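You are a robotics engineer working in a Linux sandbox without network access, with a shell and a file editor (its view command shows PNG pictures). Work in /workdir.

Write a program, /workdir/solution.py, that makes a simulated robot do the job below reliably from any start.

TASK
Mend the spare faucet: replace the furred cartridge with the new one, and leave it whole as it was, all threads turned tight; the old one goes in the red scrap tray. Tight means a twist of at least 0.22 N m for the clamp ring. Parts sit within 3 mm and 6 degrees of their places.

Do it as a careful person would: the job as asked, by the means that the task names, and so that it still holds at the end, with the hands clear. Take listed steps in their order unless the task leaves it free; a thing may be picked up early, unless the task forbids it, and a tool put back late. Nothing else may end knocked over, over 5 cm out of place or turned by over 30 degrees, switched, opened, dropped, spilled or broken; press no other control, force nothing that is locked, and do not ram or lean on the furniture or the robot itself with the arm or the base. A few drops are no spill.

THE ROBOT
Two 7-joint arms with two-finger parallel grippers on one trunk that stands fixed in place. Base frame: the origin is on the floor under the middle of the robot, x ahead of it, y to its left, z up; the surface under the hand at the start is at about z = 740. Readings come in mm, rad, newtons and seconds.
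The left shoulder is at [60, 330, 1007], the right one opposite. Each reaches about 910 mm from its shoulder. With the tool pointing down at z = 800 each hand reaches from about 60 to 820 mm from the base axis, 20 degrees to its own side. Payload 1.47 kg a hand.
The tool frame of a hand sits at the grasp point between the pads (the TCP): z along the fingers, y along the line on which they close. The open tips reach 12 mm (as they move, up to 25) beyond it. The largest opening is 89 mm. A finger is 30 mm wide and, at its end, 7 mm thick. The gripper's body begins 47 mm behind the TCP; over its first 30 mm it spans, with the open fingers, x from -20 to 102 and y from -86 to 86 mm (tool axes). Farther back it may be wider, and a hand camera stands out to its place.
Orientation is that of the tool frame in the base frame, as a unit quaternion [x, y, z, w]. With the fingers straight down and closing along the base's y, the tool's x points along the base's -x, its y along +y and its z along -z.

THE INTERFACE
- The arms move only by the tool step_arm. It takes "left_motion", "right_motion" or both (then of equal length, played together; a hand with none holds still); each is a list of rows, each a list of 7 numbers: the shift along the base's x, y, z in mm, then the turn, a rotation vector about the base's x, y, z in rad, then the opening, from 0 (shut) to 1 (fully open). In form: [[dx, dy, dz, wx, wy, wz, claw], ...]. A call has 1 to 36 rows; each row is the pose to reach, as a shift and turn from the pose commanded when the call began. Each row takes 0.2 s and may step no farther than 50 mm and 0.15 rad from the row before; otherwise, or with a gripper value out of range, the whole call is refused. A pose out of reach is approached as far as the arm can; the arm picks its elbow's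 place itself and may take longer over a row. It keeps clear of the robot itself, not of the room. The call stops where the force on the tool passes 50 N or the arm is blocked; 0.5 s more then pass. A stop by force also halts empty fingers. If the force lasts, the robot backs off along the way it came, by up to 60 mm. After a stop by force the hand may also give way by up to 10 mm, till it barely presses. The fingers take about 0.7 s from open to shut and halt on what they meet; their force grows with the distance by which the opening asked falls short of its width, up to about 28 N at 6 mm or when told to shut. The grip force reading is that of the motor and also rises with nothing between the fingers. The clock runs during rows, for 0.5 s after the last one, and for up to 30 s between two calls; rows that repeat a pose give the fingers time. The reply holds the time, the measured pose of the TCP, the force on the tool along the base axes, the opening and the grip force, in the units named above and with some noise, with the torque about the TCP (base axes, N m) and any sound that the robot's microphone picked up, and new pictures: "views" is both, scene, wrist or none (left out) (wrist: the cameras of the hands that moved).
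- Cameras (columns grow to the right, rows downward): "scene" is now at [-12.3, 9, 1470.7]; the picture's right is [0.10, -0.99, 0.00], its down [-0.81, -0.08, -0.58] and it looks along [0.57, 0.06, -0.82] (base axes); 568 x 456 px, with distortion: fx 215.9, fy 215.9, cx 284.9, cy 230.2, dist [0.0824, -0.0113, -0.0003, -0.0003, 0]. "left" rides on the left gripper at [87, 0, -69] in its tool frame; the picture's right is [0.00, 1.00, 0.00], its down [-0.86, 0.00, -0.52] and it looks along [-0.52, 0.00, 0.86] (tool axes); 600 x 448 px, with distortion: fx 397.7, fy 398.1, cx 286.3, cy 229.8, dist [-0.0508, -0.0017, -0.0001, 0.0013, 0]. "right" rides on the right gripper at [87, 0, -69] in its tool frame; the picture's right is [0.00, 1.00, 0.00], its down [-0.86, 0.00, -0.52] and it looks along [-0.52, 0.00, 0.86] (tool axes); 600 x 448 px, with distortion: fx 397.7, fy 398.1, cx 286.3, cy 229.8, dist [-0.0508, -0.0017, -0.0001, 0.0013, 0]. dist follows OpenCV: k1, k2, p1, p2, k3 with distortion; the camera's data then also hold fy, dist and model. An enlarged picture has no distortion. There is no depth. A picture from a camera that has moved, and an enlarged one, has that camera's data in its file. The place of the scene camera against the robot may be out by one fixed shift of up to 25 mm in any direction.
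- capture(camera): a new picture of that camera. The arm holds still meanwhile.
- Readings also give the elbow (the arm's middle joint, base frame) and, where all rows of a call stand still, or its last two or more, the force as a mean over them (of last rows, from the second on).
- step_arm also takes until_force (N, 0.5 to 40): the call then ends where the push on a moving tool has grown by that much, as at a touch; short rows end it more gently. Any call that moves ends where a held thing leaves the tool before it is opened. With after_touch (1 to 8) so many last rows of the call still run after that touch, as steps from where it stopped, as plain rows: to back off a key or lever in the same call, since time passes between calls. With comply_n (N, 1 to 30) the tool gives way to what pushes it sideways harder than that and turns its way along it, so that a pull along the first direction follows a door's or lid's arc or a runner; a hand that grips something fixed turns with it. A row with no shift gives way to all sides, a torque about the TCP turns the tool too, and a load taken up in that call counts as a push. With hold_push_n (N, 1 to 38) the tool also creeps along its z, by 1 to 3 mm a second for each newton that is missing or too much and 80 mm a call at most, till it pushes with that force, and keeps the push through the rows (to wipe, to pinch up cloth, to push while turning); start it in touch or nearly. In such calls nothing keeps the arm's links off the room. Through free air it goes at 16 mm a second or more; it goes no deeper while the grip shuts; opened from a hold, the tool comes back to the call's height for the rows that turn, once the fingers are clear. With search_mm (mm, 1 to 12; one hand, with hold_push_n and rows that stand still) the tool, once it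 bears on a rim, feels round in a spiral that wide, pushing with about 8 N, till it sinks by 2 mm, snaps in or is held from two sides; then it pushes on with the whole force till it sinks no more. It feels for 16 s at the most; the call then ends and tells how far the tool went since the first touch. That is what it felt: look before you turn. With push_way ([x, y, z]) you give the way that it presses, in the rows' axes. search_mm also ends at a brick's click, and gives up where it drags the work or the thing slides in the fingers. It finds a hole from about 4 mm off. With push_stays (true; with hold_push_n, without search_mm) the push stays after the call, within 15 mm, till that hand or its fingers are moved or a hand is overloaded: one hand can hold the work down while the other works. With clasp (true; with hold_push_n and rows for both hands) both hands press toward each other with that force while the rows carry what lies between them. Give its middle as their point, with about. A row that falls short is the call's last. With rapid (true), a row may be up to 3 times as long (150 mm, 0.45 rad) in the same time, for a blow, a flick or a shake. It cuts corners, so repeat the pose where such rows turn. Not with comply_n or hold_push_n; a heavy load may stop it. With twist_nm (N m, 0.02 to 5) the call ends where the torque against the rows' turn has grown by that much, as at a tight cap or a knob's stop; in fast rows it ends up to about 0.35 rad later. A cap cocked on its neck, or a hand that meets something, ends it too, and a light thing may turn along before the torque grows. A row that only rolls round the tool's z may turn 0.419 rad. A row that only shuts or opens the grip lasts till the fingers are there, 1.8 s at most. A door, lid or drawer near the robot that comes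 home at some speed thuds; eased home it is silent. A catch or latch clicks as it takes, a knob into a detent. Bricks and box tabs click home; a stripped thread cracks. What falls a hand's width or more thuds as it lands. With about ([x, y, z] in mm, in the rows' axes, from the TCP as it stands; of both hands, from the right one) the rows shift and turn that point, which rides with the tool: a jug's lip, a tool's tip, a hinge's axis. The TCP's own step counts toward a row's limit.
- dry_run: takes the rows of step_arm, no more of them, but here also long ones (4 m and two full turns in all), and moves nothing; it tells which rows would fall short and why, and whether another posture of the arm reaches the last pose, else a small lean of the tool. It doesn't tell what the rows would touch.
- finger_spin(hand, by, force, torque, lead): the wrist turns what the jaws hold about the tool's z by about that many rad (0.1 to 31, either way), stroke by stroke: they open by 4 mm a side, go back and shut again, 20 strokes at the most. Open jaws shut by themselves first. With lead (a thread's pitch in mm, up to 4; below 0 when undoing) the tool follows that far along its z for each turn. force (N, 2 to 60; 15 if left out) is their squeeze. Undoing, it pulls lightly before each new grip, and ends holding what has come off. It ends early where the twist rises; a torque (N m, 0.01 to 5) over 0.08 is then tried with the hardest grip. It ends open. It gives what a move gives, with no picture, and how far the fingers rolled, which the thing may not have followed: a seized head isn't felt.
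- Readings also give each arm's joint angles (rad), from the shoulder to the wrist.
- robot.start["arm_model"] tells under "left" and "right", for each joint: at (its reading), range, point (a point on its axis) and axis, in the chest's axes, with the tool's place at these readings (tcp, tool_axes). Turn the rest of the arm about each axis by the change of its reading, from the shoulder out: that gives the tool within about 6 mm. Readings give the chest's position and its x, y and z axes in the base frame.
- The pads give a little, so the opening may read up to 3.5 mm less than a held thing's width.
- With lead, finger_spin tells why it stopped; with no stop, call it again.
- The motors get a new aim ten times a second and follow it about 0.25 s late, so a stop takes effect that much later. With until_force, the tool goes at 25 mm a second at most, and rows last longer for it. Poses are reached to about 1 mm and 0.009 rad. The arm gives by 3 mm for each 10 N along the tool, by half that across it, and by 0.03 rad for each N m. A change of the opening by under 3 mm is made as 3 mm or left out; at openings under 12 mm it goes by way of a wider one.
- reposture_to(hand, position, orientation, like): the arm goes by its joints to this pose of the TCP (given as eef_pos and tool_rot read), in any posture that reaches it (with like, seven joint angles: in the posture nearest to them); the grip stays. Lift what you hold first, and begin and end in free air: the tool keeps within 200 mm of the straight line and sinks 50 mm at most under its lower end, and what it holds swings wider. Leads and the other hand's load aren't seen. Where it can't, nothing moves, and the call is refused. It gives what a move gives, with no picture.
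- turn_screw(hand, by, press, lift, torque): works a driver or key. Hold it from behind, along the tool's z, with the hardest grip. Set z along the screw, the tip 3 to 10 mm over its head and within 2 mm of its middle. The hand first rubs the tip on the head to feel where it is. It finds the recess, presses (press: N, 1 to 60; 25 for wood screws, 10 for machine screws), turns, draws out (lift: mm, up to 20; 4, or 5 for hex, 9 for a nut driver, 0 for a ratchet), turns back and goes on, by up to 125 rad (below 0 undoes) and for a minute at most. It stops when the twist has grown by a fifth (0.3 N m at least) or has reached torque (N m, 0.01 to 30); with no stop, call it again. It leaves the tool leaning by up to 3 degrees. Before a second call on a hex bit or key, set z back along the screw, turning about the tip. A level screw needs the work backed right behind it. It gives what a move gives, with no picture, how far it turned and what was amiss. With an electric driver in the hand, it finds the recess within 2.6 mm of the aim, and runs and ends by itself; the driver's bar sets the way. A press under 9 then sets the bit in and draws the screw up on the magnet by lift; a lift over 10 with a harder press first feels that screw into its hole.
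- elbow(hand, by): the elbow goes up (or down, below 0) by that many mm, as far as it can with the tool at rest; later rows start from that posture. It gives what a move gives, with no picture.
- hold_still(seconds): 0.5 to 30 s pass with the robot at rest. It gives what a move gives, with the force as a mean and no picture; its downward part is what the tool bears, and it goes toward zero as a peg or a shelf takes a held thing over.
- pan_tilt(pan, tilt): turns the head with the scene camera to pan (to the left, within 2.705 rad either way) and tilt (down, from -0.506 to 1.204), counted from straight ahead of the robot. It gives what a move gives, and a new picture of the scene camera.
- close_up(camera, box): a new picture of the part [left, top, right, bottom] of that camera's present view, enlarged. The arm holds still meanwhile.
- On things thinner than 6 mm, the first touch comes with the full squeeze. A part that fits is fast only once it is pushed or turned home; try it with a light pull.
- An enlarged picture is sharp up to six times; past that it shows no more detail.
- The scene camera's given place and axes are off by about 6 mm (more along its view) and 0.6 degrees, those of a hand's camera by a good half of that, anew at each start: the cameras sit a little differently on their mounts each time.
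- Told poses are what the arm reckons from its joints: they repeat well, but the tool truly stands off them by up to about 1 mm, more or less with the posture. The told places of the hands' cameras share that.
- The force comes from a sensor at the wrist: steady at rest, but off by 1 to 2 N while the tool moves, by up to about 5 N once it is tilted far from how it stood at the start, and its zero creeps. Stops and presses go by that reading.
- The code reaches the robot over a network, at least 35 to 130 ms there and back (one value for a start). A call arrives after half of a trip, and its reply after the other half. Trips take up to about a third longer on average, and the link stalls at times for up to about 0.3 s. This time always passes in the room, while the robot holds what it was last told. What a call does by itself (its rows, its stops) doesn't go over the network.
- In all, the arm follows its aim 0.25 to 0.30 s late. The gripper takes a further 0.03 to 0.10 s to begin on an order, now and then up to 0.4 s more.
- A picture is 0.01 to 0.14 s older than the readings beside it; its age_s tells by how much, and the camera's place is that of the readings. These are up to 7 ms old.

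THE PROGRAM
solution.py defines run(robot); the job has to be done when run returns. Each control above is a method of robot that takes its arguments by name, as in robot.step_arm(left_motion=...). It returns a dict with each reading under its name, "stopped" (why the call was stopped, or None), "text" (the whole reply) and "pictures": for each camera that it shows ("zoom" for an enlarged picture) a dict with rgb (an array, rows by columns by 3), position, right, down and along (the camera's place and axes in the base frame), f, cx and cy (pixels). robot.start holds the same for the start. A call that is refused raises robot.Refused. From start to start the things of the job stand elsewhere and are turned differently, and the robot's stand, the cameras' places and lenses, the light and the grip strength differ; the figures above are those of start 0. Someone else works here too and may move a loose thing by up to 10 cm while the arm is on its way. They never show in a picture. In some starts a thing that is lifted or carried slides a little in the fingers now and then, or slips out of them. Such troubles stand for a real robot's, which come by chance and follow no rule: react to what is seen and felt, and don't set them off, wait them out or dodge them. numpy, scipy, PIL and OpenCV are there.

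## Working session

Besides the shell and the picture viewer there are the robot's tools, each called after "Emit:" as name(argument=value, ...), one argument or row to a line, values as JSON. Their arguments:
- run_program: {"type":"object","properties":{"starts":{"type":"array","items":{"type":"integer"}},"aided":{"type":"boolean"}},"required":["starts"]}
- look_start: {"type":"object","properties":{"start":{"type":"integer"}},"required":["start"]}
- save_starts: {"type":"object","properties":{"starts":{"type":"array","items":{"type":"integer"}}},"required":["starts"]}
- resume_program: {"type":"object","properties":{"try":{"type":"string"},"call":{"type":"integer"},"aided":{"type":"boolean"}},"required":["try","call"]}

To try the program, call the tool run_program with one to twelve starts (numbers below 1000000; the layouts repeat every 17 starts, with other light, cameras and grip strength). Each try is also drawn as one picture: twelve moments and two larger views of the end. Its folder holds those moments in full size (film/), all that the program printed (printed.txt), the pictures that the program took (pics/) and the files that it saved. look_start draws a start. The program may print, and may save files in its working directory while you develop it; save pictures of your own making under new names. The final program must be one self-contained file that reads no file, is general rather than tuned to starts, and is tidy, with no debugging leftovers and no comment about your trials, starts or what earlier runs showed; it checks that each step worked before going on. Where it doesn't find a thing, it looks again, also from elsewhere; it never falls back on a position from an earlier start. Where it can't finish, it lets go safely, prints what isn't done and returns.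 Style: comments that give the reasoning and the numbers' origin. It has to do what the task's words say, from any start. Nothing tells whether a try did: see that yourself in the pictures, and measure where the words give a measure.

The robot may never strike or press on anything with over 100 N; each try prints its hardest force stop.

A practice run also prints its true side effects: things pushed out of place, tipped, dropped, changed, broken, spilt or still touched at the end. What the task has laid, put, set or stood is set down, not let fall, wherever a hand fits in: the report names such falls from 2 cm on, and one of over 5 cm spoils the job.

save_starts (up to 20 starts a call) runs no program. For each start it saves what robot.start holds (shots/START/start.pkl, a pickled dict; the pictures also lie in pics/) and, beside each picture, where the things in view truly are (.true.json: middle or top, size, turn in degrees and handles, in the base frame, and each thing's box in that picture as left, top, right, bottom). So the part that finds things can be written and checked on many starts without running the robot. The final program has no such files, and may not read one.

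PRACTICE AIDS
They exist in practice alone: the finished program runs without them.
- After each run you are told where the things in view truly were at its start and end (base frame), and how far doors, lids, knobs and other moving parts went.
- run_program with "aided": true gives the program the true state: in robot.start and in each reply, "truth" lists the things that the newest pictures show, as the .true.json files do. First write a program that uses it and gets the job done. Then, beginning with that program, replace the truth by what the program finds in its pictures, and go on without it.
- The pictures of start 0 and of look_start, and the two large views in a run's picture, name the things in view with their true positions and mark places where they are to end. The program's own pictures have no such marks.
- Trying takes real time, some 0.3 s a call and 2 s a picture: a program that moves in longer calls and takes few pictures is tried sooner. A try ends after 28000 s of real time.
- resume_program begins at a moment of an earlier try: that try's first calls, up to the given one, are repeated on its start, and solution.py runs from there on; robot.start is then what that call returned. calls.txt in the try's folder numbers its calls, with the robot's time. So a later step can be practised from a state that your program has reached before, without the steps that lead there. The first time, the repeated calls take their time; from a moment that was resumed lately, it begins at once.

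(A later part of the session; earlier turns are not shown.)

View /workdir/dev/m.png

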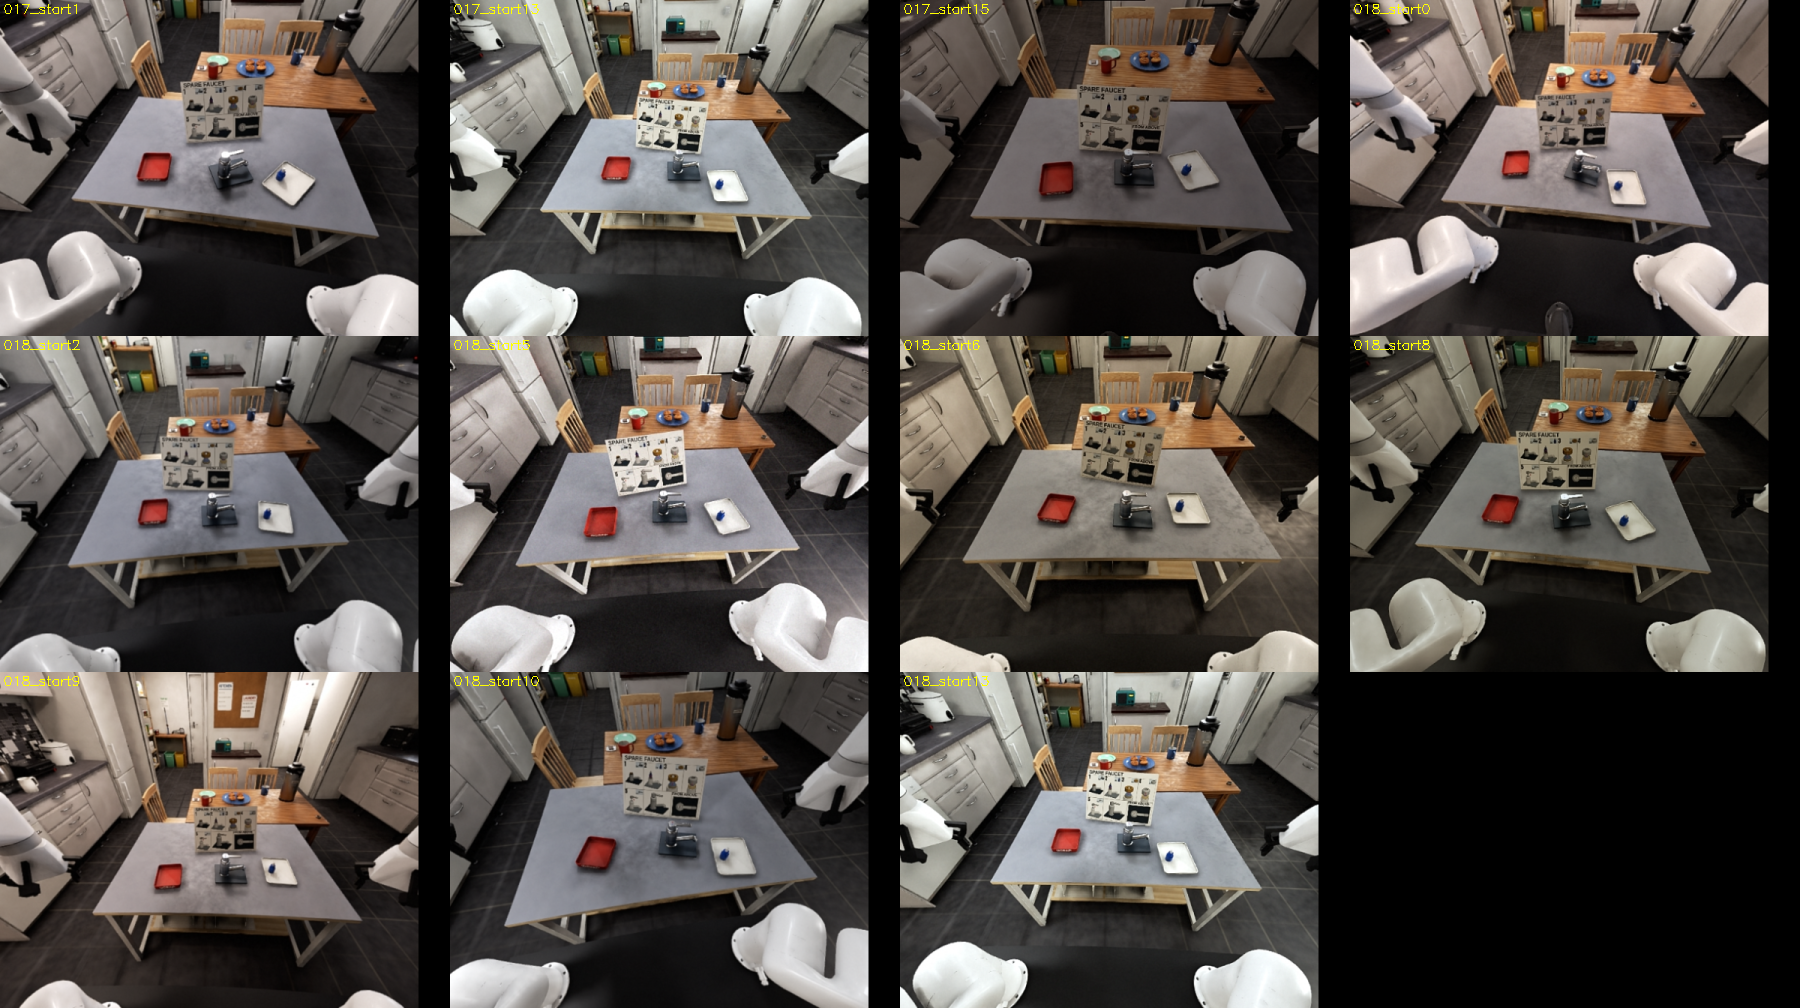

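```bash
cd /workdir; ls -la . src dev runs | head -100; cat src/a_head.py src/b_shape.py
```

```text
.:
total 40
drwxr-xr-x  8 agent agent 4096 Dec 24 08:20 .
drwxr-xr-x 22 root  root  4096 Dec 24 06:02 ..
drwxr-xr-x  3 agent agent 4096 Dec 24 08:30 dev
drwxr-xr-x  2 agent agent 4096 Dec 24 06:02 pics
drwxr-xr-x 30 agent agent 4096 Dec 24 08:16 runs
drwxr-xr-x 19 agent agent 4096 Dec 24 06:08 shots
-rw-r--r--  1 agent agent 8099 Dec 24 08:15 solution.py
drwxr-xr-x  2 agent agent 4096 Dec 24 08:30 src
drwxr-xr-x  3 agent agent 4096 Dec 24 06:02 start0

dev:
total 13908
drwxr-xr-x 3 agent agent    4096 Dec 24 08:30 .
drwxr-xr-x 8 agent agent    4096 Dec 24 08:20 ..
-rw-r--r-- 1 agent agent    7649 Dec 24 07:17 c1.py
-rw-r--r-- 1 agent agent    2203 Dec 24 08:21 corr.pkl
-rw-r--r-- 1 agent agent     773 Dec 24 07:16 data.py
-rw-r--r-- 1 agent agent    1061 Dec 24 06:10 e1.py
-rw-r--r-- 1 agent agent    1255 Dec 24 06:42 e10.py
-rw-r--r-- 1 agent agent    2659 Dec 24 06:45 e11.py
-rw-r--r-- 1 agent agent    1873 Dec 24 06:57 e12.py
-rw-r--r-- 1 agent agent    1338 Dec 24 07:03 e13.py
-rw-r--r-- 1 agent agent     725 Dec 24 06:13 e2.py
-rw-r--r-- 1 agent agent     726 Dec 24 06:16 e3.py
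-rw-r--r-- 1 agent agent     370 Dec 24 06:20 e4.py
-rw-r--r-- 1 agent agent    1229 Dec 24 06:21 e5.py
-rw-r--r-- 1 agent agent     632 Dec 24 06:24 e6.py
-rw-r--r-- 1 agent agent    1356 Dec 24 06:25 e7.py
-rw-r--r-- 1 agent agent    1111 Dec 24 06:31 e8.py
-rw-r--r-- 1 agent agent    1051 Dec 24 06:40 e9.py
-rw-r--r-- 1 agent agent    1293 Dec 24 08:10 h1.py
-rw-r--r-- 1 agent agent    4777 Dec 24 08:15 h2.py
-rw-r--r-- 1 agent agent     141 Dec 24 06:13 last.sh
-rw-r--r-- 1 agent agent    3322 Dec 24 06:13 lib0.py
-rw-r--r-- 1 agent agent 2434085 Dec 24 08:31 m.png
-rw-r--r-- 1 agent agent 2527082 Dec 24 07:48 m2.png
-rw-r--r-- 1 agent agent     552 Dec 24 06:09 mont.py
-rw-r--r-- 1 agent agent   10849 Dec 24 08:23 o.txt
-rw-r--r-- 1 agent agent     918 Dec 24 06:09 ov.py
-rw-r--r-- 1 agent agent 2417352 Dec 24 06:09 ov0.png
-rw-r--r-- 1 agent agent 1957829 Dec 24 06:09 ov12.png
-rw-r--r-- 1 agent agent 2360357 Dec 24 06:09 ov6.png
drwxr-xr-x 2 agent agent    4096 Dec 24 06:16 p4
-rw-r--r-- 1 agent agent     533 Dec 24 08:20 t1.py
-rw-r--r-- 1 agent agent     873 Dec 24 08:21 t2.py
-rw-r--r-- 1 agent agent    2931 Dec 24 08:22 t3.py
-rw-r--r-- 1 agent agent    2115 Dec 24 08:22 t4.py
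-rw-r--r-- 1 agent agent    1592 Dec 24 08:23 t5.py
-rw-r--r-- 1 agent agent    1633 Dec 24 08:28 t6.py
-rw-r--r-- 1 agent agent     195 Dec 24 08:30 t7.py
-rw-r--r-- 1 agent agent    1198 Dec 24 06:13 top.py
-rw-r--r-- 1 agent agent 2375128 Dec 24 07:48 top_all.png
-rw-r--r-- 1 agent agent    1163 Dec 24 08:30 vt.py

runs:
total 120
drwxr-xr-x 30 agent agent 4096 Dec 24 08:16 .
drwxr-xr-x  8 agent agent 4096 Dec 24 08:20 ..
drwxr-xr-x  4 agent agent 4096 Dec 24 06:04 001_start0
drwxr-xr-x  4 agent agent 4096 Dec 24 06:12 003_start0
drwxr-xr-x  4 agent agent 4096 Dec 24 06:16 004_start0
drwxr-xr-x  4 agent agent 4096 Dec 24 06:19 005_start0
drwxr-xr-x  4 agent agent 4096 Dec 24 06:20 006_start0
drwxr-xr-x  4 agent agent 4096 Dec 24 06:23 007_start0
drwxr-xr-x  4 agent agent 4096 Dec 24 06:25 008_start0
drwxr-xr-x  4 agent agent 4096 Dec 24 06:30 009_start0
drwxr-xr-x  4 agent agent 4096 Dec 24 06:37 010_start0
drwxr-xr-x  4 agent agent 4096 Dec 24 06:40 011_start0
drwxr-xr-x  4 agent agent 4096 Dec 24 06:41 012_start0
drwxr-xr-x  4 agent agent 4096 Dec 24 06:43 013_start0
drwxr-xr-x  4 agent agent 4096 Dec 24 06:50 014_start3
drwxr-xr-x  4 agent agent 4096 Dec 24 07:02 015_start3
drwxr-xr-x  4 agent agent 4096 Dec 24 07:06 016_start3
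drwxr-xr-x  4 agent agent 4096 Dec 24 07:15 017_start1
drwxr-xr-x  4 agent agent 4096 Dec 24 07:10 017_start13
drwxr-xr-x  4 agent agent 4096 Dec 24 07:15 017_start15
drwxr-xr-x  4 agent agent 4096 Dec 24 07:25 018_start0
drwxr-xr-x  4 agent agent 4096 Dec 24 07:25 018_start10
drwxr-xr-x  4 agent agent 4096 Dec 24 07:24 018_start13
drwxr-xr-x  4 agent agent 4096 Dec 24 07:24 018_start2
drwxr-xr-x  4 agent agent 4096 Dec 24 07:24 018_start5
drwxr-xr-x  4 agent agent 4096 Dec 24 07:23 018_start6
drwxr-xr-x  4 agent agent 4096 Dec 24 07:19 018_start8
drwxr-xr-x  4 agent agent 4096 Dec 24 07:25 018_start9
drwxr-xr-x  4 agent agent 4096 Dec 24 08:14 019_start6
drwxr-xr-x  4 agent agent 4096 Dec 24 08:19 020_start10

src:
total 44
drwxr-xr-x 2 agent agent  4096 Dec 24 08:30 .
drwxr-xr-x 8 agent agent  4096 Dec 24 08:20 ..
-rw-r--r-- 1 agent agent  3482 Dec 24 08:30 a_head.py
-rw-r--r-- 1 agent agent  8291 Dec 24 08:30 b_shape.py
-rw-r--r-- 1 agent agent 10873 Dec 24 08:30 d_view.py
-rw-r--r-- 1 agent agent  7402 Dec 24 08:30 f_hand.py
"""Replaces the cartridge of the spare faucet.

The right hand takes off lever, dome cover, clamp ring and furred cartridge and stands them on the
table, the left hand carries the furred cartridge to the red tray, and the right hand builds the
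faucet up again round the new one.

Everything is found by laying line models of the things over the edges in the hand cameras'
pictures: before each grasp, again in the fingers, and once more in its seat. A part that was
moved or has slipped is searched for; if it no longer stands upright, it is passed from the right
hand to the left in such a way that the left can stand it up.

Lengths are in mm, angles in rad, forces in N.
"""
from dataclasses import dataclass, field
from functools import cached_property, lru_cache

import cv2
import numpy as np
from scipy.optimize import least_squares
from scipy.spatial.transform import Rotation

X, Y, Z = AXES = np.eye(3)
DEG = np.pi / 180


class Setback(Exception):
    """A step failed in a way that another attempt can mend."""


class Stuck(Exception):
    """The job can't go on."""


# ---------------------------------------------------------------------------------------- geometry

def turn(vector):
    """Rotation matrix of a rotation vector."""
    return Rotation.from_rotvec(vector).as_matrix()


def swing(a, b):
    """Rotation vector of the least turn that takes the unit vector a to b."""
    axis = np.cross(a, b)
    return axis * np.arctan2(np.linalg.norm(axis), np.dot(a, b)) / (np.linalg.norm(axis) + 1e-12)


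def wrap(angle):
    return (angle + np.pi) % (2 * np.pi) - np.pi


def level(angle):
    """Level unit vectors at these angles from x."""
    return np.stack([np.cos(angle), np.sin(angle), 0 * angle], axis=-1)


def bearing(vector):
    return np.arctan2(vector[1], vector[0])


def apart(a, b):
    """Distance seen from above."""
    return np.linalg.norm(np.asarray(a)[..., :2] - np.asarray(b)[..., :2], axis=-1)


def spread(low, high, step):
    """Evenly spaced values from low to high, at most a step apart."""
    return np.linspace(low, high, int(np.ceil((high - low) / step)) + 1)


def grid(xs, ys, zs):
    return np.stack(np.meshgrid(xs, ys, zs, indexing="ij"), axis=-1).reshape(-1, 3).astype(float)


class Pose:
    """A frame: its origin p and its axes, the columns of R."""

    def __init__(self, p=(0, 0, 0), R=AXES):
        self.p, self.R = np.array(p, float), np.array(R, float)

    def __call__(self, points):
        return np.asarray(points) @ self.R.T + self.p

    def __matmul__(self, other):
        return Pose(self(other.p), self.R @ other.R)

    @property
    def inverse(self):
        return Pose(-self.p @ self.R, self.R.T)

    @property
    def yaw(self):
        return bearing(self.R[:, 0])

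    @property
    def tilt(self):
        return np.arccos(np.clip(self.R[2, 2], -1, 1))

    def moved(self, shift=(0, 0, 0), spin=(0, 0, 0), about=(0, 0, 0)):
        """Shifted along the outer frame's axes and turned about them, round a point of its own."""
        R = turn(spin) @ self.R
        return Pose(self(about) - R @ about + shift, R)


def facing(heading):
    """Tool axes with the fingers down and the camera looking along the heading."""
    return turn(heading * Z) @ np.diag([-1.0, 1.0, -1.0])


def attitude(R):
    """Splits tool axes into a heading and the rotation vector that then tips the fingers from straight down."""
    tip = swing(-Z, R[:, 2])
    return bearing(-turn(-tip) @ R[:, 0]), tip


# ------------------------------------------------------------------------------------------ shapes

def box_surface(low, high, step=2.0):
    points = grid(*(spread(a, b, step) for a, b in zip(low, high)))
    return points[np.any((points == low) | (points == high), axis=1)]


def rectangle(x0, x1, y, z, corner=0):
    """The sides of a level rectangle, without its rounded corners; the one at x0 comes last."""
    return [((x0 + corner, -y, z), (x1 - corner, -y, z)), ((x0 + corner, y, z), (x1 - corner, y, z)),
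            ((x1, corner - y, z), (x1, y - corner, z)), ((x0, corner - y, z), (x0, y - corner, z))]


@dataclass(eq=False)
class Shape:
    """Solids of revolution about z and boxes, with the lines that show on them."""

    sections: list = field(default_factory=list)   # closed outlines of (radius, height), anticlockwise
    circles: list = field(default_factory=list)    # (radius, height) of creases
    shoulders: list = field(default_factory=list)  # (radius, height, rounding): centre line of a rounded top edge
    boxes: list = field(default_factory=list)      # opposite corners
    lines: list = field(default_factory=list)      # ends of straight edges
    dots: list = field(default_factory=list)       # (centre, radius) of level marks

    def topped(self, other, height):
        """This shape with another one standing on its axis at that height."""
        up = height * Z
        return Shape(self.sections + [np.add(s, (0, height)) for s in other.sections],
                     self.circles + [(r, h + height) for r, h in other.circles],
                     self.shoulders + [(r, h + height, k) for r, h, k in other.shoulders],
                     self.boxes + [box + up for box in other.boxes],
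                     self.lines + [line + up for line in other.lines],
                     self.dots + [(centre + up, r) for centre, r in other.dots])

    def rims(self):
        """Each straight piece of the sections, as (radius, height) of both its ends."""
        return [ends for s in self.sections for ends in zip(np.array(s, float), np.roll(s, -1, axis=0))]

    @cached_property
    def cloud(self):
        """Points of the surface, 2 mm apart."""
        points = [box_surface(*box) for box in self.boxes]
        for a, b in self.rims():
            for r, h in np.linspace(a, b, int(np.linalg.norm(b - a) / 2) + 1, endpoint=False):
                points.append(r * level(spread(0, 2 * np.pi, 2 / max(r, 1))) + h * Z)
        return np.vstack(points)

    @cached_property
    def middle(self):
        return (self.cloud.min(axis=0) + self.cloud.max(axis=0)) / 2

    @cached_property
    def radius(self):
        return np.linalg.norm(self.cloud - self.middle, axis=1).max()

    @cached_property
    def raster(self):
        """The cross-section at 4 cells per mm, shrunk by 0.5 mm so that no line hides itself."""
        raster = np.zeros((640, 160), np.uint8)
        for section in self.sections:
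            cv2.fillPoly(raster, [np.round(4 * np.add(section, (0, 2))).astype(np.int32)], 1)
        return cv2.erode(raster, np.ones((5, 5), np.uint8)) > 0

    def contains(self, points):
        rows = (4 * (points[..., 2] + 2) + 0.5).astype(int).clip(0, 639)
        columns = (4 * np.hypot(points[..., 0], points[..., 1]) + 0.5).astype(int).clip(0, 159)
        inside = self.raster[rows, columns]
        for low, high in self.boxes:
            inside |= np.all((points > np.add(low, 0.5)) & (points < np.add(high, -0.5)), axis=-1)
        return inside

    def outline(self, eye, spacing):
        """Points and directions of the creases and contours that an eye at this place sees."""
        points, ways = [], []
        for centre, r in [(h * Z, r) for r, h in self.circles] + self.dots:
            angles = spread(0, 2 * np.pi, min(spacing / r, 0.8))[1:]
            points.append(r * level(angles) + centre)
            ways.append(level(angles + np.pi / 2))
        for r, h, rounding in self.shoulders:
            # A rounded edge shows a contour where its normal is square to the line of sight.
            out = level(spread(0, 2 * np.pi, spacing / (r + rounding))[1:])
            across, up = out @ eye - r, eye[2] - h
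            rise = np.arctan2(up, across) - np.sign(up) * np.arccos(rounding / np.hypot(across, up))
            rim = out * (r + rounding * np.cos(rise))[:, None] + np.outer(h + rounding * np.sin(rise), Z)
            real = (rise > 0) & (rise < np.pi / 2)
            points.append(rim[real])
            ways.append((np.roll(rim, -1, axis=0) - np.roll(rim, 1, axis=0))[real])
        lines = list(self.lines)
        for (r, h0), (r1, h1) in self.rims():
            if r == r1 and h1 - h0 > 4 and np.hypot(*eye[:2]) > r:  # an outer wall is grazed on both sides
                for out in r * level(bearing(eye) + np.arccos(r / np.hypot(*eye[:2])) * np.array([-1, 1])):
                    lines.append((out + h0 * Z, out + h1 * Z))
        for a, b in lines:
            way = np.subtract(b, a)
            count = max(1, round(np.linalg.norm(way) / spacing))
            points.append(a + np.outer((np.arange(count) + 0.5) / count, way))
            ways.append(np.tile(way, (count, 1)))
        points, ways = np.vstack(points), np.vstack(ways)
        sight = (eye - points) / np.linalg.norm(eye - points, axis=1, keepdims=True)
        steps = np.r_[1:30:0.8, 30:130:2.0]
        seen = ~self.contains(points[:, None] + steps[:, None] * sight[:, None]).any(axis=1)
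        return points[seen], ways[seen] / np.linalg.norm(ways[seen], axis=1, keepdims=True)


# The things' dimensions, measured in calibrated pictures. Each has its origin in the middle of its
# foot; the faucet's spout and the lever's arm point along x.
BODY = Shape([[(0, 12), (30, 12), (30, 17), (27, 20), (27, 88), (20, 88), (20, 100), (19, 100), (19, 66), (0, 66)]],
             circles=[(30, 17), (27, 20), (27, 88), (20, 100), (19, 100)],
             boxes=[((-55, -70, 0), (125, 70, 11.8)), ((20, -10, 48), (112, 10, 76))],  # plate and spout
             lines=rectangle(-55, 125, 70, 12))
CARTRIDGE = Shape([[(0, 0), (16.5, 0), (17.5, 1), (17.5, 35), (12.5, 35), (12.5, 54.5), (11.5, 56), (6, 56), (6, 76),
                    (4.5, 78), (0, 78)]],
                  circles=[(17.5, 1), (17.5, 35), (12.5, 35), (12.5, 54.5), (11.5, 56), (6, 56), (6, 76), (4.5, 78)])
RING = Shape([[(20, 0), (23.5, 0), (23.5, 16), (13.1, 16), (13.1, 11), (20, 11)]],
             circles=[(23.5, 16), (13.1, 16), (13.1, 11), (23.5, 0), (20, 0)])
DOME = Shape([[(25, 0), (27, 0), (27, 20), (26.2, 24.2), (23.8, 27.8), (20.2, 30.2), (16, 31), (13.5, 31), (13.5, 27.5),
               (24.5, 21)]],
             circles=[(13.5, 31), (13.5, 27.5), (25, 0), (27, 0), (24.5, 21)], shoulders=[(16, 20, 11)])
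LEVER = Shape([[(7.7, 0), (18, 0), (19, 1), (19, 26), (17, 28), (0, 28), (0, 20), (6.5, 20), (6.5, 2)]],
              circles=[(17, 28), (19, 25.8), (19, 1), (18, 0), (7.7, 0)],
              boxes=[((15, -8.8, 17.5), (85, 8.8, 24.5))],
              lines=rectangle(18, 84.5, 8.5, 24)[:3] + rectangle(18, 84.5, 8.5, 18)[:3],
              dots=[((0, 6, 28.2), 3), ((0, -6, 28.2), 3)])
TRAY = Shape(boxes=[((-67, -77, 0), (67, 77, 4)), ((-70, -80, 0), (-67, 80, 30)), ((67, -80, 0), (70, 80, 30)),
                    ((-70, -80, 0), (70, -77, 30)), ((-70, 77, 0), (70, 80, 30))],
             lines=rectangle(-70, 70, 80, 30, corner=14))


def tip_reach(opening):
    """How far the finger tips stand beyond the TCP; measured by touch, as they shut along arcs."""
    return np.interp(opening, (0, 12, 26, 38, 46, 54, 70, 89), (24.3, 25.3, 25, 24.5, 23.4, 22.3, 18.7, 12.2))


@lru_cache(maxsize=None)
def finger_cloud(opening):
    """Both fingers in the tool frame: 30 mm wide, 7 mm thick at the tip and thicker toward the knuckle."""
    x, out, back = box_surface((-15, 0, 0), (15, 8, 50)).T
    finger = np.c_[x, opening / 2 + out * (1 + back / 30), tip_reach(opening) - back]
    return np.vstack([finger, finger * (1, -1, 1)])


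# The rest of the hand, from the robot's description: linkage and body, then camera and wrist.
PALM = np.vstack([box_surface((-16, -86, -77), (16, 86, -30), 6), box_surface((-20, -60, -77), (102, 60, -47), 6),
                  box_surface((-50, -55, -200), (110, 55, -77), 8)])
```

```bash
cd /workdir; cat src/d_view.py src/f_hand.py
```

```text
# ------------------------------------------------------------------------------------------ vision

class View:
    """A picture with its camera and its edges."""

    def __init__(self, picture, correction=Pose()):
        self.rgb = np.ascontiguousarray(picture["rgb"])
        self.size = np.array(self.rgb.shape[1::-1])
        self.told = Pose(picture["position"], np.column_stack([picture[k] for k in ("right", "down", "along")]))
        self.camera = self.told @ correction
        self.f = np.array([picture["f"], picture.get("fy", picture["f"])])
        self.centre = np.array([picture["cx"], picture["cy"]])
        self.dist = np.array(picture.get("dist", np.zeros(5)), float)
        self.depth = np.full(self.size[::-1] // 4 + 1, 1e4, np.float32)  # of known things, per 4 x 4 pixels
        smooth = cv2.GaussianBlur(self.rgb.astype(np.float32), (0, 0), 1.0)
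        gx, gy = (cv2.Sobel(smooth, cv2.CV_32F, *order, scale=1 / 8) for order in ((1, 0), (0, 1)))
        # Edge power, and edge direction as a doubled angle, since chrome may be lighter or darker than its ground.
        self.edges = np.dstack([(gx * gx + gy * gy).mean(2), (gx * gx - gy * gy).mean(2), (2 * gx * gy).mean(2)])
        # Most of a picture is smooth, so its median power is that of the grain.
        self.grain = 4 * max(float(np.median(self.edges[..., 0])), 0.1)
        self.fields = {}

    def project(self, points):
        local = self.camera.inverse(points)
        xy = local[..., :2] / np.maximum(local[..., 2:], 1)
        if self.dist.any():
            k1, k2, p1, p2, k3 = self.dist
            x, y = np.moveaxis(xy.clip(-1.6, 1.6), -1, 0)
            r2 = x * x + y * y
            radial = 1 + r2 * (k1 + r2 * (k2 + r2 * k3))
            xy = np.stack([x * radial + 2 * p1 * x * y + p2 * (r2 + 2 * x * x),
                           y * radial + p1 * (r2 + 2 * y * y) + 2 * p2 * x * y], axis=-1)
        return xy * self.f + self.centre

    def sample(self, image, points):
        """The values of an image of this view at a 2-D array of points."""
        return cv2.remap(image, self.project(points).astype(np.float32), None, cv2.INTER_LINEAR)

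    def scale(self, point):
        """Pixels per mm at this place."""
        return self.f[0] / max(self.camera.inverse(point)[2], 1)

    def cells(self, points):
        """Which points lie in the picture, with their depth cells and their depths."""
        pixels = self.project(points)
        inside = np.all((pixels > 2) & (pixels < self.size - 3), axis=1)
        return inside, tuple((pixels[inside] / 4).astype(int).T[::-1]), self.camera.inverse(points[inside])[:, 2]

    def hide(self, cloud):
        """Notes a known thing, so that no lines are expected behind it."""
        inside, cells, depths = self.cells(cloud)
        if inside.any():
            depth = np.full_like(self.depth, 1e4)
            np.minimum.at(depth, cells, depths)
            gap = 2 * int(0.3 * self.f[0] / depths.min() + 0.7) + 1  # closes the 2 mm between the points
            self.depth = np.minimum(self.depth, cv2.erode(depth, np.ones((gap, gap), np.uint8)))

    def trace(self, shape, pose, spacing=1.5):
        """The shape's lines that would show: points in its own frame, their pixels, and the normals there."""
        points, ways = shape.outline(pose.inverse(self.camera.p), spacing)
        inside, cells, depths = self.cells(pose(points))
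        shown = np.flatnonzero(inside)[depths < self.depth[cells] + 8]  # what rests on a thing isn't behind it
        points, ways = points[shown], ways[shown]
        pixels = self.project(pose(points))
        along = self.project(pose(points + 0.1 * ways)) - pixels
        return points, pixels, along[:, ::-1] * (1, -1) / (np.linalg.norm(along, axis=1, keepdims=True) + 1e-9)

    def field(self, blur):
        """Edge directions, all clear edges counting the same, spread over so many pixels."""
        blur = max(round(2 * blur), 1) / 2
        if blur not in self.fields:
            power = self.edges[..., :1]
            # Less the power round about, sharp lines are left; soft shadows and reflections drop out.
            sharp = np.maximum(1 - 0.7 * cv2.GaussianBlur(power, (0, 0), 3)[..., None] / (power + 1e-6), 0)
            self.fields[blur] = cv2.GaussianBlur(self.edges[..., 1:] * sharp / (power + self.grain), (0, 0), blur)
        return self.fields[blur]

    def match(self, pixels, normals, reach):
        """For each point of a line, the offset in pixels to the best edge within reach, and that edge's clarity."""
        steps = np.arange(-np.ceil(reach) - 1, np.ceil(reach) + 1.1, 0.5)
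        spots = (pixels[:, None] + steps[:, None] * normals[:, None]).astype(np.float32)
        power, cos2, sin2 = np.moveaxis(cv2.remap(self.edges, spots, None, cv2.INTER_CUBIC), -1, 0)
        nx, ny = normals.T[..., None]
        across = cos2 * (nx * nx - ny * ny) + sin2 * 2 * nx * ny
        before, here, after, power = across[:, :-2], across[:, 1:-1], across[:, 2:], np.abs(power[:, 1:-1])
        clarity = np.where((here > before) & (here >= after) & (here > 0.6 * power), here / (power + self.grain), 0)
        offset = steps[1:-1] + 0.25 * (before - after) / np.minimum(before - 2 * here + after, -1e-9)
        best = np.argmax(clarity * np.maximum(here, 0) ** 0.15 * np.exp(-(steps[1:-1] / reach) ** 2), axis=1)
        rows = np.arange(len(pixels))
        return offset[rows, best].clip(steps[0], steps[-1]), clarity[rows, best]

    def share_of(self, hue, shape, pose):
        """How much of the shape's picture has this hue, or for None any strong colour."""
        points = pose(shape.cloud[::7])
        inside, cells, depths = self.cells(points)
        shown = points[inside][depths < self.depth[cells] + 8]
        return coloured(self.sample(self.rgb, shown[None]), hue).mean() if len(shown) else 0.0


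def coloured(rgb, hue):
    """Where a picture is strongly coloured, within 6 of this hue (of 180), or in any hue for None."""
    h, s, v = np.moveaxis(cv2.cvtColor(rgb, cv2.COLOR_RGB2HSV).astype(int), -1, 0)
    strong = (s > 110) & (v > 25)  # table, plate and chrome stay below this under any light
    return strong if hue is None else strong & (np.abs((h - hue + 90) % 180 - 90) <= 6)


def scan(view, shape, pose, shifts, pitch):
    """How well the shape's lines lie on edges for each of these shifts, which are a pitch apart."""
    points, _, normals = view.trace(shape, pose, max(2.0, 1.2 * pitch))
    if len(points) < 12:
        return np.zeros(len(shifts))
    found = view.sample(view.field(0.55 * pitch * view.scale(pose.p)), pose(points) + shifts[:, None])
    nx, ny = normals.T
    return (found[..., 0] @ (nx * nx - ny * ny) + found[..., 1] @ (2 * nx * ny)) / np.sqrt(len(points))


@dataclass
class Sighting:
    pose: Pose
    quality: float = 0.0  # the share of the expected lines that lie on an edge
    count: int = 0        # points on those lines

    @property
    def weight(self):
        """Evidence beyond what clutter gives by chance, which is about a fifth of the lines."""
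        return (self.quality - 0.2) * np.sqrt(self.count)


def fit(view, shape, pose, shifts, spins):
    """Pulls the shape's lines onto the edges, moving it only along and about the given axes."""
    shifts, spins = np.reshape(shifts, (-1, 3)), np.reshape(spins, (-1, 3)) / 30  # a unit moves a rim by about 1 mm
    units = np.eye(len(shifts) + len(spins))

    def changed(step):
        return pose.moved(step[:len(shifts)] @ shifts, step[len(shifts):] @ spins, shape.middle)

    for reach in (2.0, 2.0, 1.4, 1.0, 0.7, 0.5):
        points, pixels, normals = view.trace(shape, pose)
        if len(points) < 30:
            return Sighting(pose)
        scale = view.scale(pose(shape.middle))
        offsets, clarity = view.match(pixels, normals, max(reach * scale, 1.5))
        slopes = np.transpose([((view.project(changed(0.1 * unit)(points)) - pixels) * normals).sum(1) for unit in units])
        slopes, misses, step = 10 * slopes / scale, offsets / scale, np.zeros(len(units))
        for _ in range(6):  # least squares that gives up on points which don't agree with the rest
            trust = clarity / (1 + ((misses - slopes @ step) / (0.4 * reach)) ** 2) ** 2
            step = np.linalg.solve(slopes.T * trust @ slopes + 0.2 * units, slopes.T * trust @ misses)
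        pose = changed(step)
    on_edge = np.exp(-((misses - slopes @ step) / max(0.35, 0.8 / scale)) ** 4)
    return Sighting(pose, float(np.mean(clarity * on_edge)), len(points))


def peaks(view, shape, poses, shifts, pitch, count):
    """The best few of these poses and shifts, no two of them in the same place."""
    scores = np.array([scan(view, shape, pose, shifts, pitch) for pose in poses])
    found = []
    while len(found) < count and scores.max() > 0:
        which, where = np.unravel_index(scores.argmax(), scores.shape)
        found.append(poses[which].moved(shifts[where]))
        scores[:, np.linalg.norm(shifts - shifts[where], axis=1) < 2.5 * pitch] = 0
    return found


def settle(view, shape, pose, pitch, depth, spins):
    """Turns a rough pose into a sighting. With no depth to search, the shape stays at its height."""
    sideways = spread(-pitch, pitch, 0.8)
    shifts = grid(sideways, sideways, [0])
    if depth:
        sight = pose(shape.middle) - view.camera.p
        shifts = grid(sideways, sideways, spread(-depth, depth, 3)) @ turn(swing(-Z, sight / np.linalg.norm(sight))).T
    variants = [pose.moved(spin=a * DEG * Z, about=shape.middle) for a in ((-2, 0, 2) if shape.lines else (0,))]
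    start = (peaks(view, shape, variants, shifts, 0.8, 1) or [pose])[0]
    return fit(view, shape, start, AXES if depth else AXES[:2], spins)


def camera_correction(views, poses, height):
    """How the camera truly sits against its told place, from one thing seen from several sides.

    The thing stands still at a known height, so the right correction is the one under which all
    sightings agree. Returns the correction and the misfit that is left, in mm.
    """
    seen = [view.camera.inverse @ pose for view, pose in zip(views, poses)]

    def misfit(guess):
        placed = [view.told @ Pose(guess[:3], turn(guess[3:])) @ pose for view, pose in zip(views, seen)]
        spots = np.array([pose.p for pose in placed])
        yaws = np.array([wrap(pose.yaw - placed[0].yaw) for pose in placed])
        # Scaled by what to expect: 0.4 mm and 0.3 degrees of a sighting, 3 mm and 0.3 degrees of the mount.
        return np.r_[(spots - (*spots.mean(axis=0)[:2], height)).ravel() / 0.4, (yaws - yaws.mean()) / (0.3 * DEG),
                     guess[:3] / 3, guess[3:] / (0.3 * DEG)]

    best = least_squares(misfit, np.zeros(6), x_scale=[1] * 3 + [0.005] * 3)
    return Pose(best.x[:3], turn(best.x[3:])), 0.4 * np.sqrt(np.mean(best.fun[:3 * len(views)] ** 2))


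# ------------------------------------------------------------------------------------ things, hands

@dataclass(eq=False)
class Thing:
    name: str
    shape: Shape
    hue: int = None          # of 180; None for grey things and chrome
    rests: tuple = (AXES,)   # the ways in which it can lie on a table
    width: float = 0         # between the fingers, in the grasp by which it is mounted
    tips: float = 2          # height of the finger tips over its foot in that grasp
    seat: float = 0          # height of its foot over the faucet's, when it is home
    proud: float = 0         # how far over that it comes to rest before it is fastened
    pose: Pose = None        # where it was last seen at rest, if it should still be there
    spot: np.ndarray = None  # where to begin a search for it

    @property
    def round(self):
        return not self.shape.lines

    def grasp(self, heading=0.0):
        """The tool's pose in the part's frame for the grasp by which it is mounted."""
        return Pose((self.tips + tip_reach(self.width)) * Z, facing(heading))


ON_FOOT, ON_TOP, ON_SIDE = AXES, turn(np.pi * X), turn(np.pi / 2 * Y)
# On its side, the lever's arm slopes down from the 19 mm hub to its 9 mm half width in 85 mm: by 7 degrees.
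LEVER_RESTS = (ON_FOOT, ON_TOP) + tuple(turn(7 * DEG * Y) @ turn(side * np.pi / 2 * X) for side in (-1, 1))
RED, BRASS, BLUE = 2, 16, 112


class Link:
    """The robot, with its latest readings."""

    def __init__(self, robot):
        self.robot, self.now = robot, robot.start

    def __call__(self, control, **arguments):
        reply = getattr(self.robot, control)(**arguments)
        if "left_eef_pos" in reply:
            self.now = reply
        return reply


class Hand:
    def __init__(self, link, side):
        self.link, self.side = link, side
        self.sign = 1 if side == "left" else -1
        self.shoulder = np.add(link.now["chest position"], link.now["arm_model"][side]["point"][0])
        self.heading_at_rest = self.sign * np.pi / 2
        self.claw = 1.0
        self.part, self.held = None, None  # what it holds, and that part's pose in the tool frame
        self.lens = View(link.now["pictures"][side])
        self.mount = self.pose.inverse @ self.lens.camera
        self.correction = Pose()
        self.doubt = 9.0  # mm by which the camera's told place may be out, until it is calibrated

    def reading(self, name):
        return self.link.now[f"{self.side}_{name}"]

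    @property
    def pose(self):
        return Pose(self.reading("eef_pos"), Rotation.from_quat(self.reading("tool_rot")).as_matrix())

    @property
    def opening(self):
        return self.reading("gripper_width")

    @property
    def winding(self):
        """The heading, counted through whole turns: the last joint reads about -2.5 rad at heading 0."""
        rough = self.sign * (self.reading("joint angles")[6] + 2.5)
        return rough + wrap(attitude(self.pose.R)[0] - rough)

    def wound(self, heading):
        """This heading as the wrist would take it: within half a turn of the middle of its range."""
        return self.sign * 145 * DEG + wrap(heading - self.sign * 145 * DEG)

    def can_face(self, heading):
        """The last joint's range is 175 degrees either way; the rest is left for the arm's own posture."""
        return abs(self.wound(heading) - self.sign * 145 * DEG) < 152 * DEG

    def overreach(self, point):
        """How far out of reach a point is with the fingers down; the wrist is 247 over the TCP and 76 aside."""
        rise = point[2] + 247 - self.shoulder[2]
        return apart(point, self.shoulder) - 76 - np.sqrt(max(635 ** 2 - rise ** 2, 0))

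    def cloud(self, opening=None):
        """Points of the hand in the tool frame."""
        return np.vstack([finger_cloud(round(self.opening if opening is None else opening))[::3], PALM])

    def path(self, goal, step):
        """Poses on the straight way to the goal, with the wrist going round on the side that it can."""
        start = self.pose
        (heading, tip), (_, first_tip) = attitude(goal.R), attitude(start.R)
        first, last = self.winding, self.wound(heading)
        angle = abs(last - first) + np.linalg.norm(tip - first_tip)
        count = int(max(np.linalg.norm(goal.p - start.p) / step, angle / 0.14)) + 1  # a row may turn by 0.15
        return [Pose(start.p + s * (goal.p - start.p),
                     turn(first_tip + s * (tip - first_tip)) @ facing(first + s * (last - first)))
                for s in np.arange(1, count + 1) / count]

    def play(self, steps, **options):
        """Runs rows of shift and turn. Tells whether one of the options' stops ended them."""
        rows = [[*map(float, step), self.claw] for step in steps]
        stopped = self.link("step_arm", **{self.side + "_motion": rows}, **options)["stopped"] or ""
        if self.part and ("left the tool" in stopped or self.opening < 3):
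            self.part.spot, self.part = (self.pose @ self.held)(self.part.shape.middle), None
            raise Setback("it slipped out of the fingers")
        if stopped and not options:
            raise Setback(f"the {self.side} hand was {stopped}")
        return bool(stopped)

    def follow(self, poses, **options):
        while poses:
            start = self.pose
            count = 20 if np.trace(poses[0].R.T @ poses[-1].R) < 2.9 or len(poses) > 36 else 36  # under half a turn
            if self.play([np.r_[pose.p - start.p, Rotation.from_matrix(pose.R @ start.R.T).as_rotvec()]
                          for pose in poses[:count]], **options):
                return True
            poses = poses[count:]
        return False

    def move(self, goal, step=None, **options):
        """Goes straight to a pose, more gently with a part in the fingers."""
        return self.follow(self.path(goal, step or (22 if self.part else 40)), **options)

    def lower(self, goal, beyond, fast=8):
        """Goes down to the goal and at most so far beyond, until something is touched.

        A stop takes 0.25 s, so the last stretch is made at 7.5 mm/s, which adds only about 6 N.
        """
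        slow = [goal.moved(-s * Z) for s in spread(-6, beyond, 1.5)]
        return self.follow(self.path(slow[0], fast) + slow[1:], until_force=3.5)

    def spin(self, angle, rise=0.0, step=0.4, **options):
        """Rolls about the upright, anticlockwise from above."""
        count = int(abs(angle) / step) + 1
        return self.play([(0, 0, rise * s, 0, 0, angle * s) for s in np.arange(1, count + 1) / count], **options)

    def open(self, opening):
        self.part, self.claw = None, float(min(opening / 89, 1))
        self.play(np.zeros((2, 6)))

    def look(self, point, radius):
        """An enlarged picture of a ball round this point, with the fingers and what they hold noted."""
        self.lens.camera = self.pose @ self.mount
        half = max(radius * self.lens.scale(point), 38) * np.array([4 / 3, 1])  # sharp up to six times
        half = np.minimum(half, self.lens.size / 2)
        centre = self.lens.project(point).clip(half, self.lens.size - half)
        box = [int(round(edge)) for edge in (*(centre - half), *(centre + half))]
        view = View(self.link("close_up", camera=self.side, box=box)["pictures"]["zoom"], self.correction)
        view.hide(self.pose(finger_cloud(round(self.opening))))
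        return view
```

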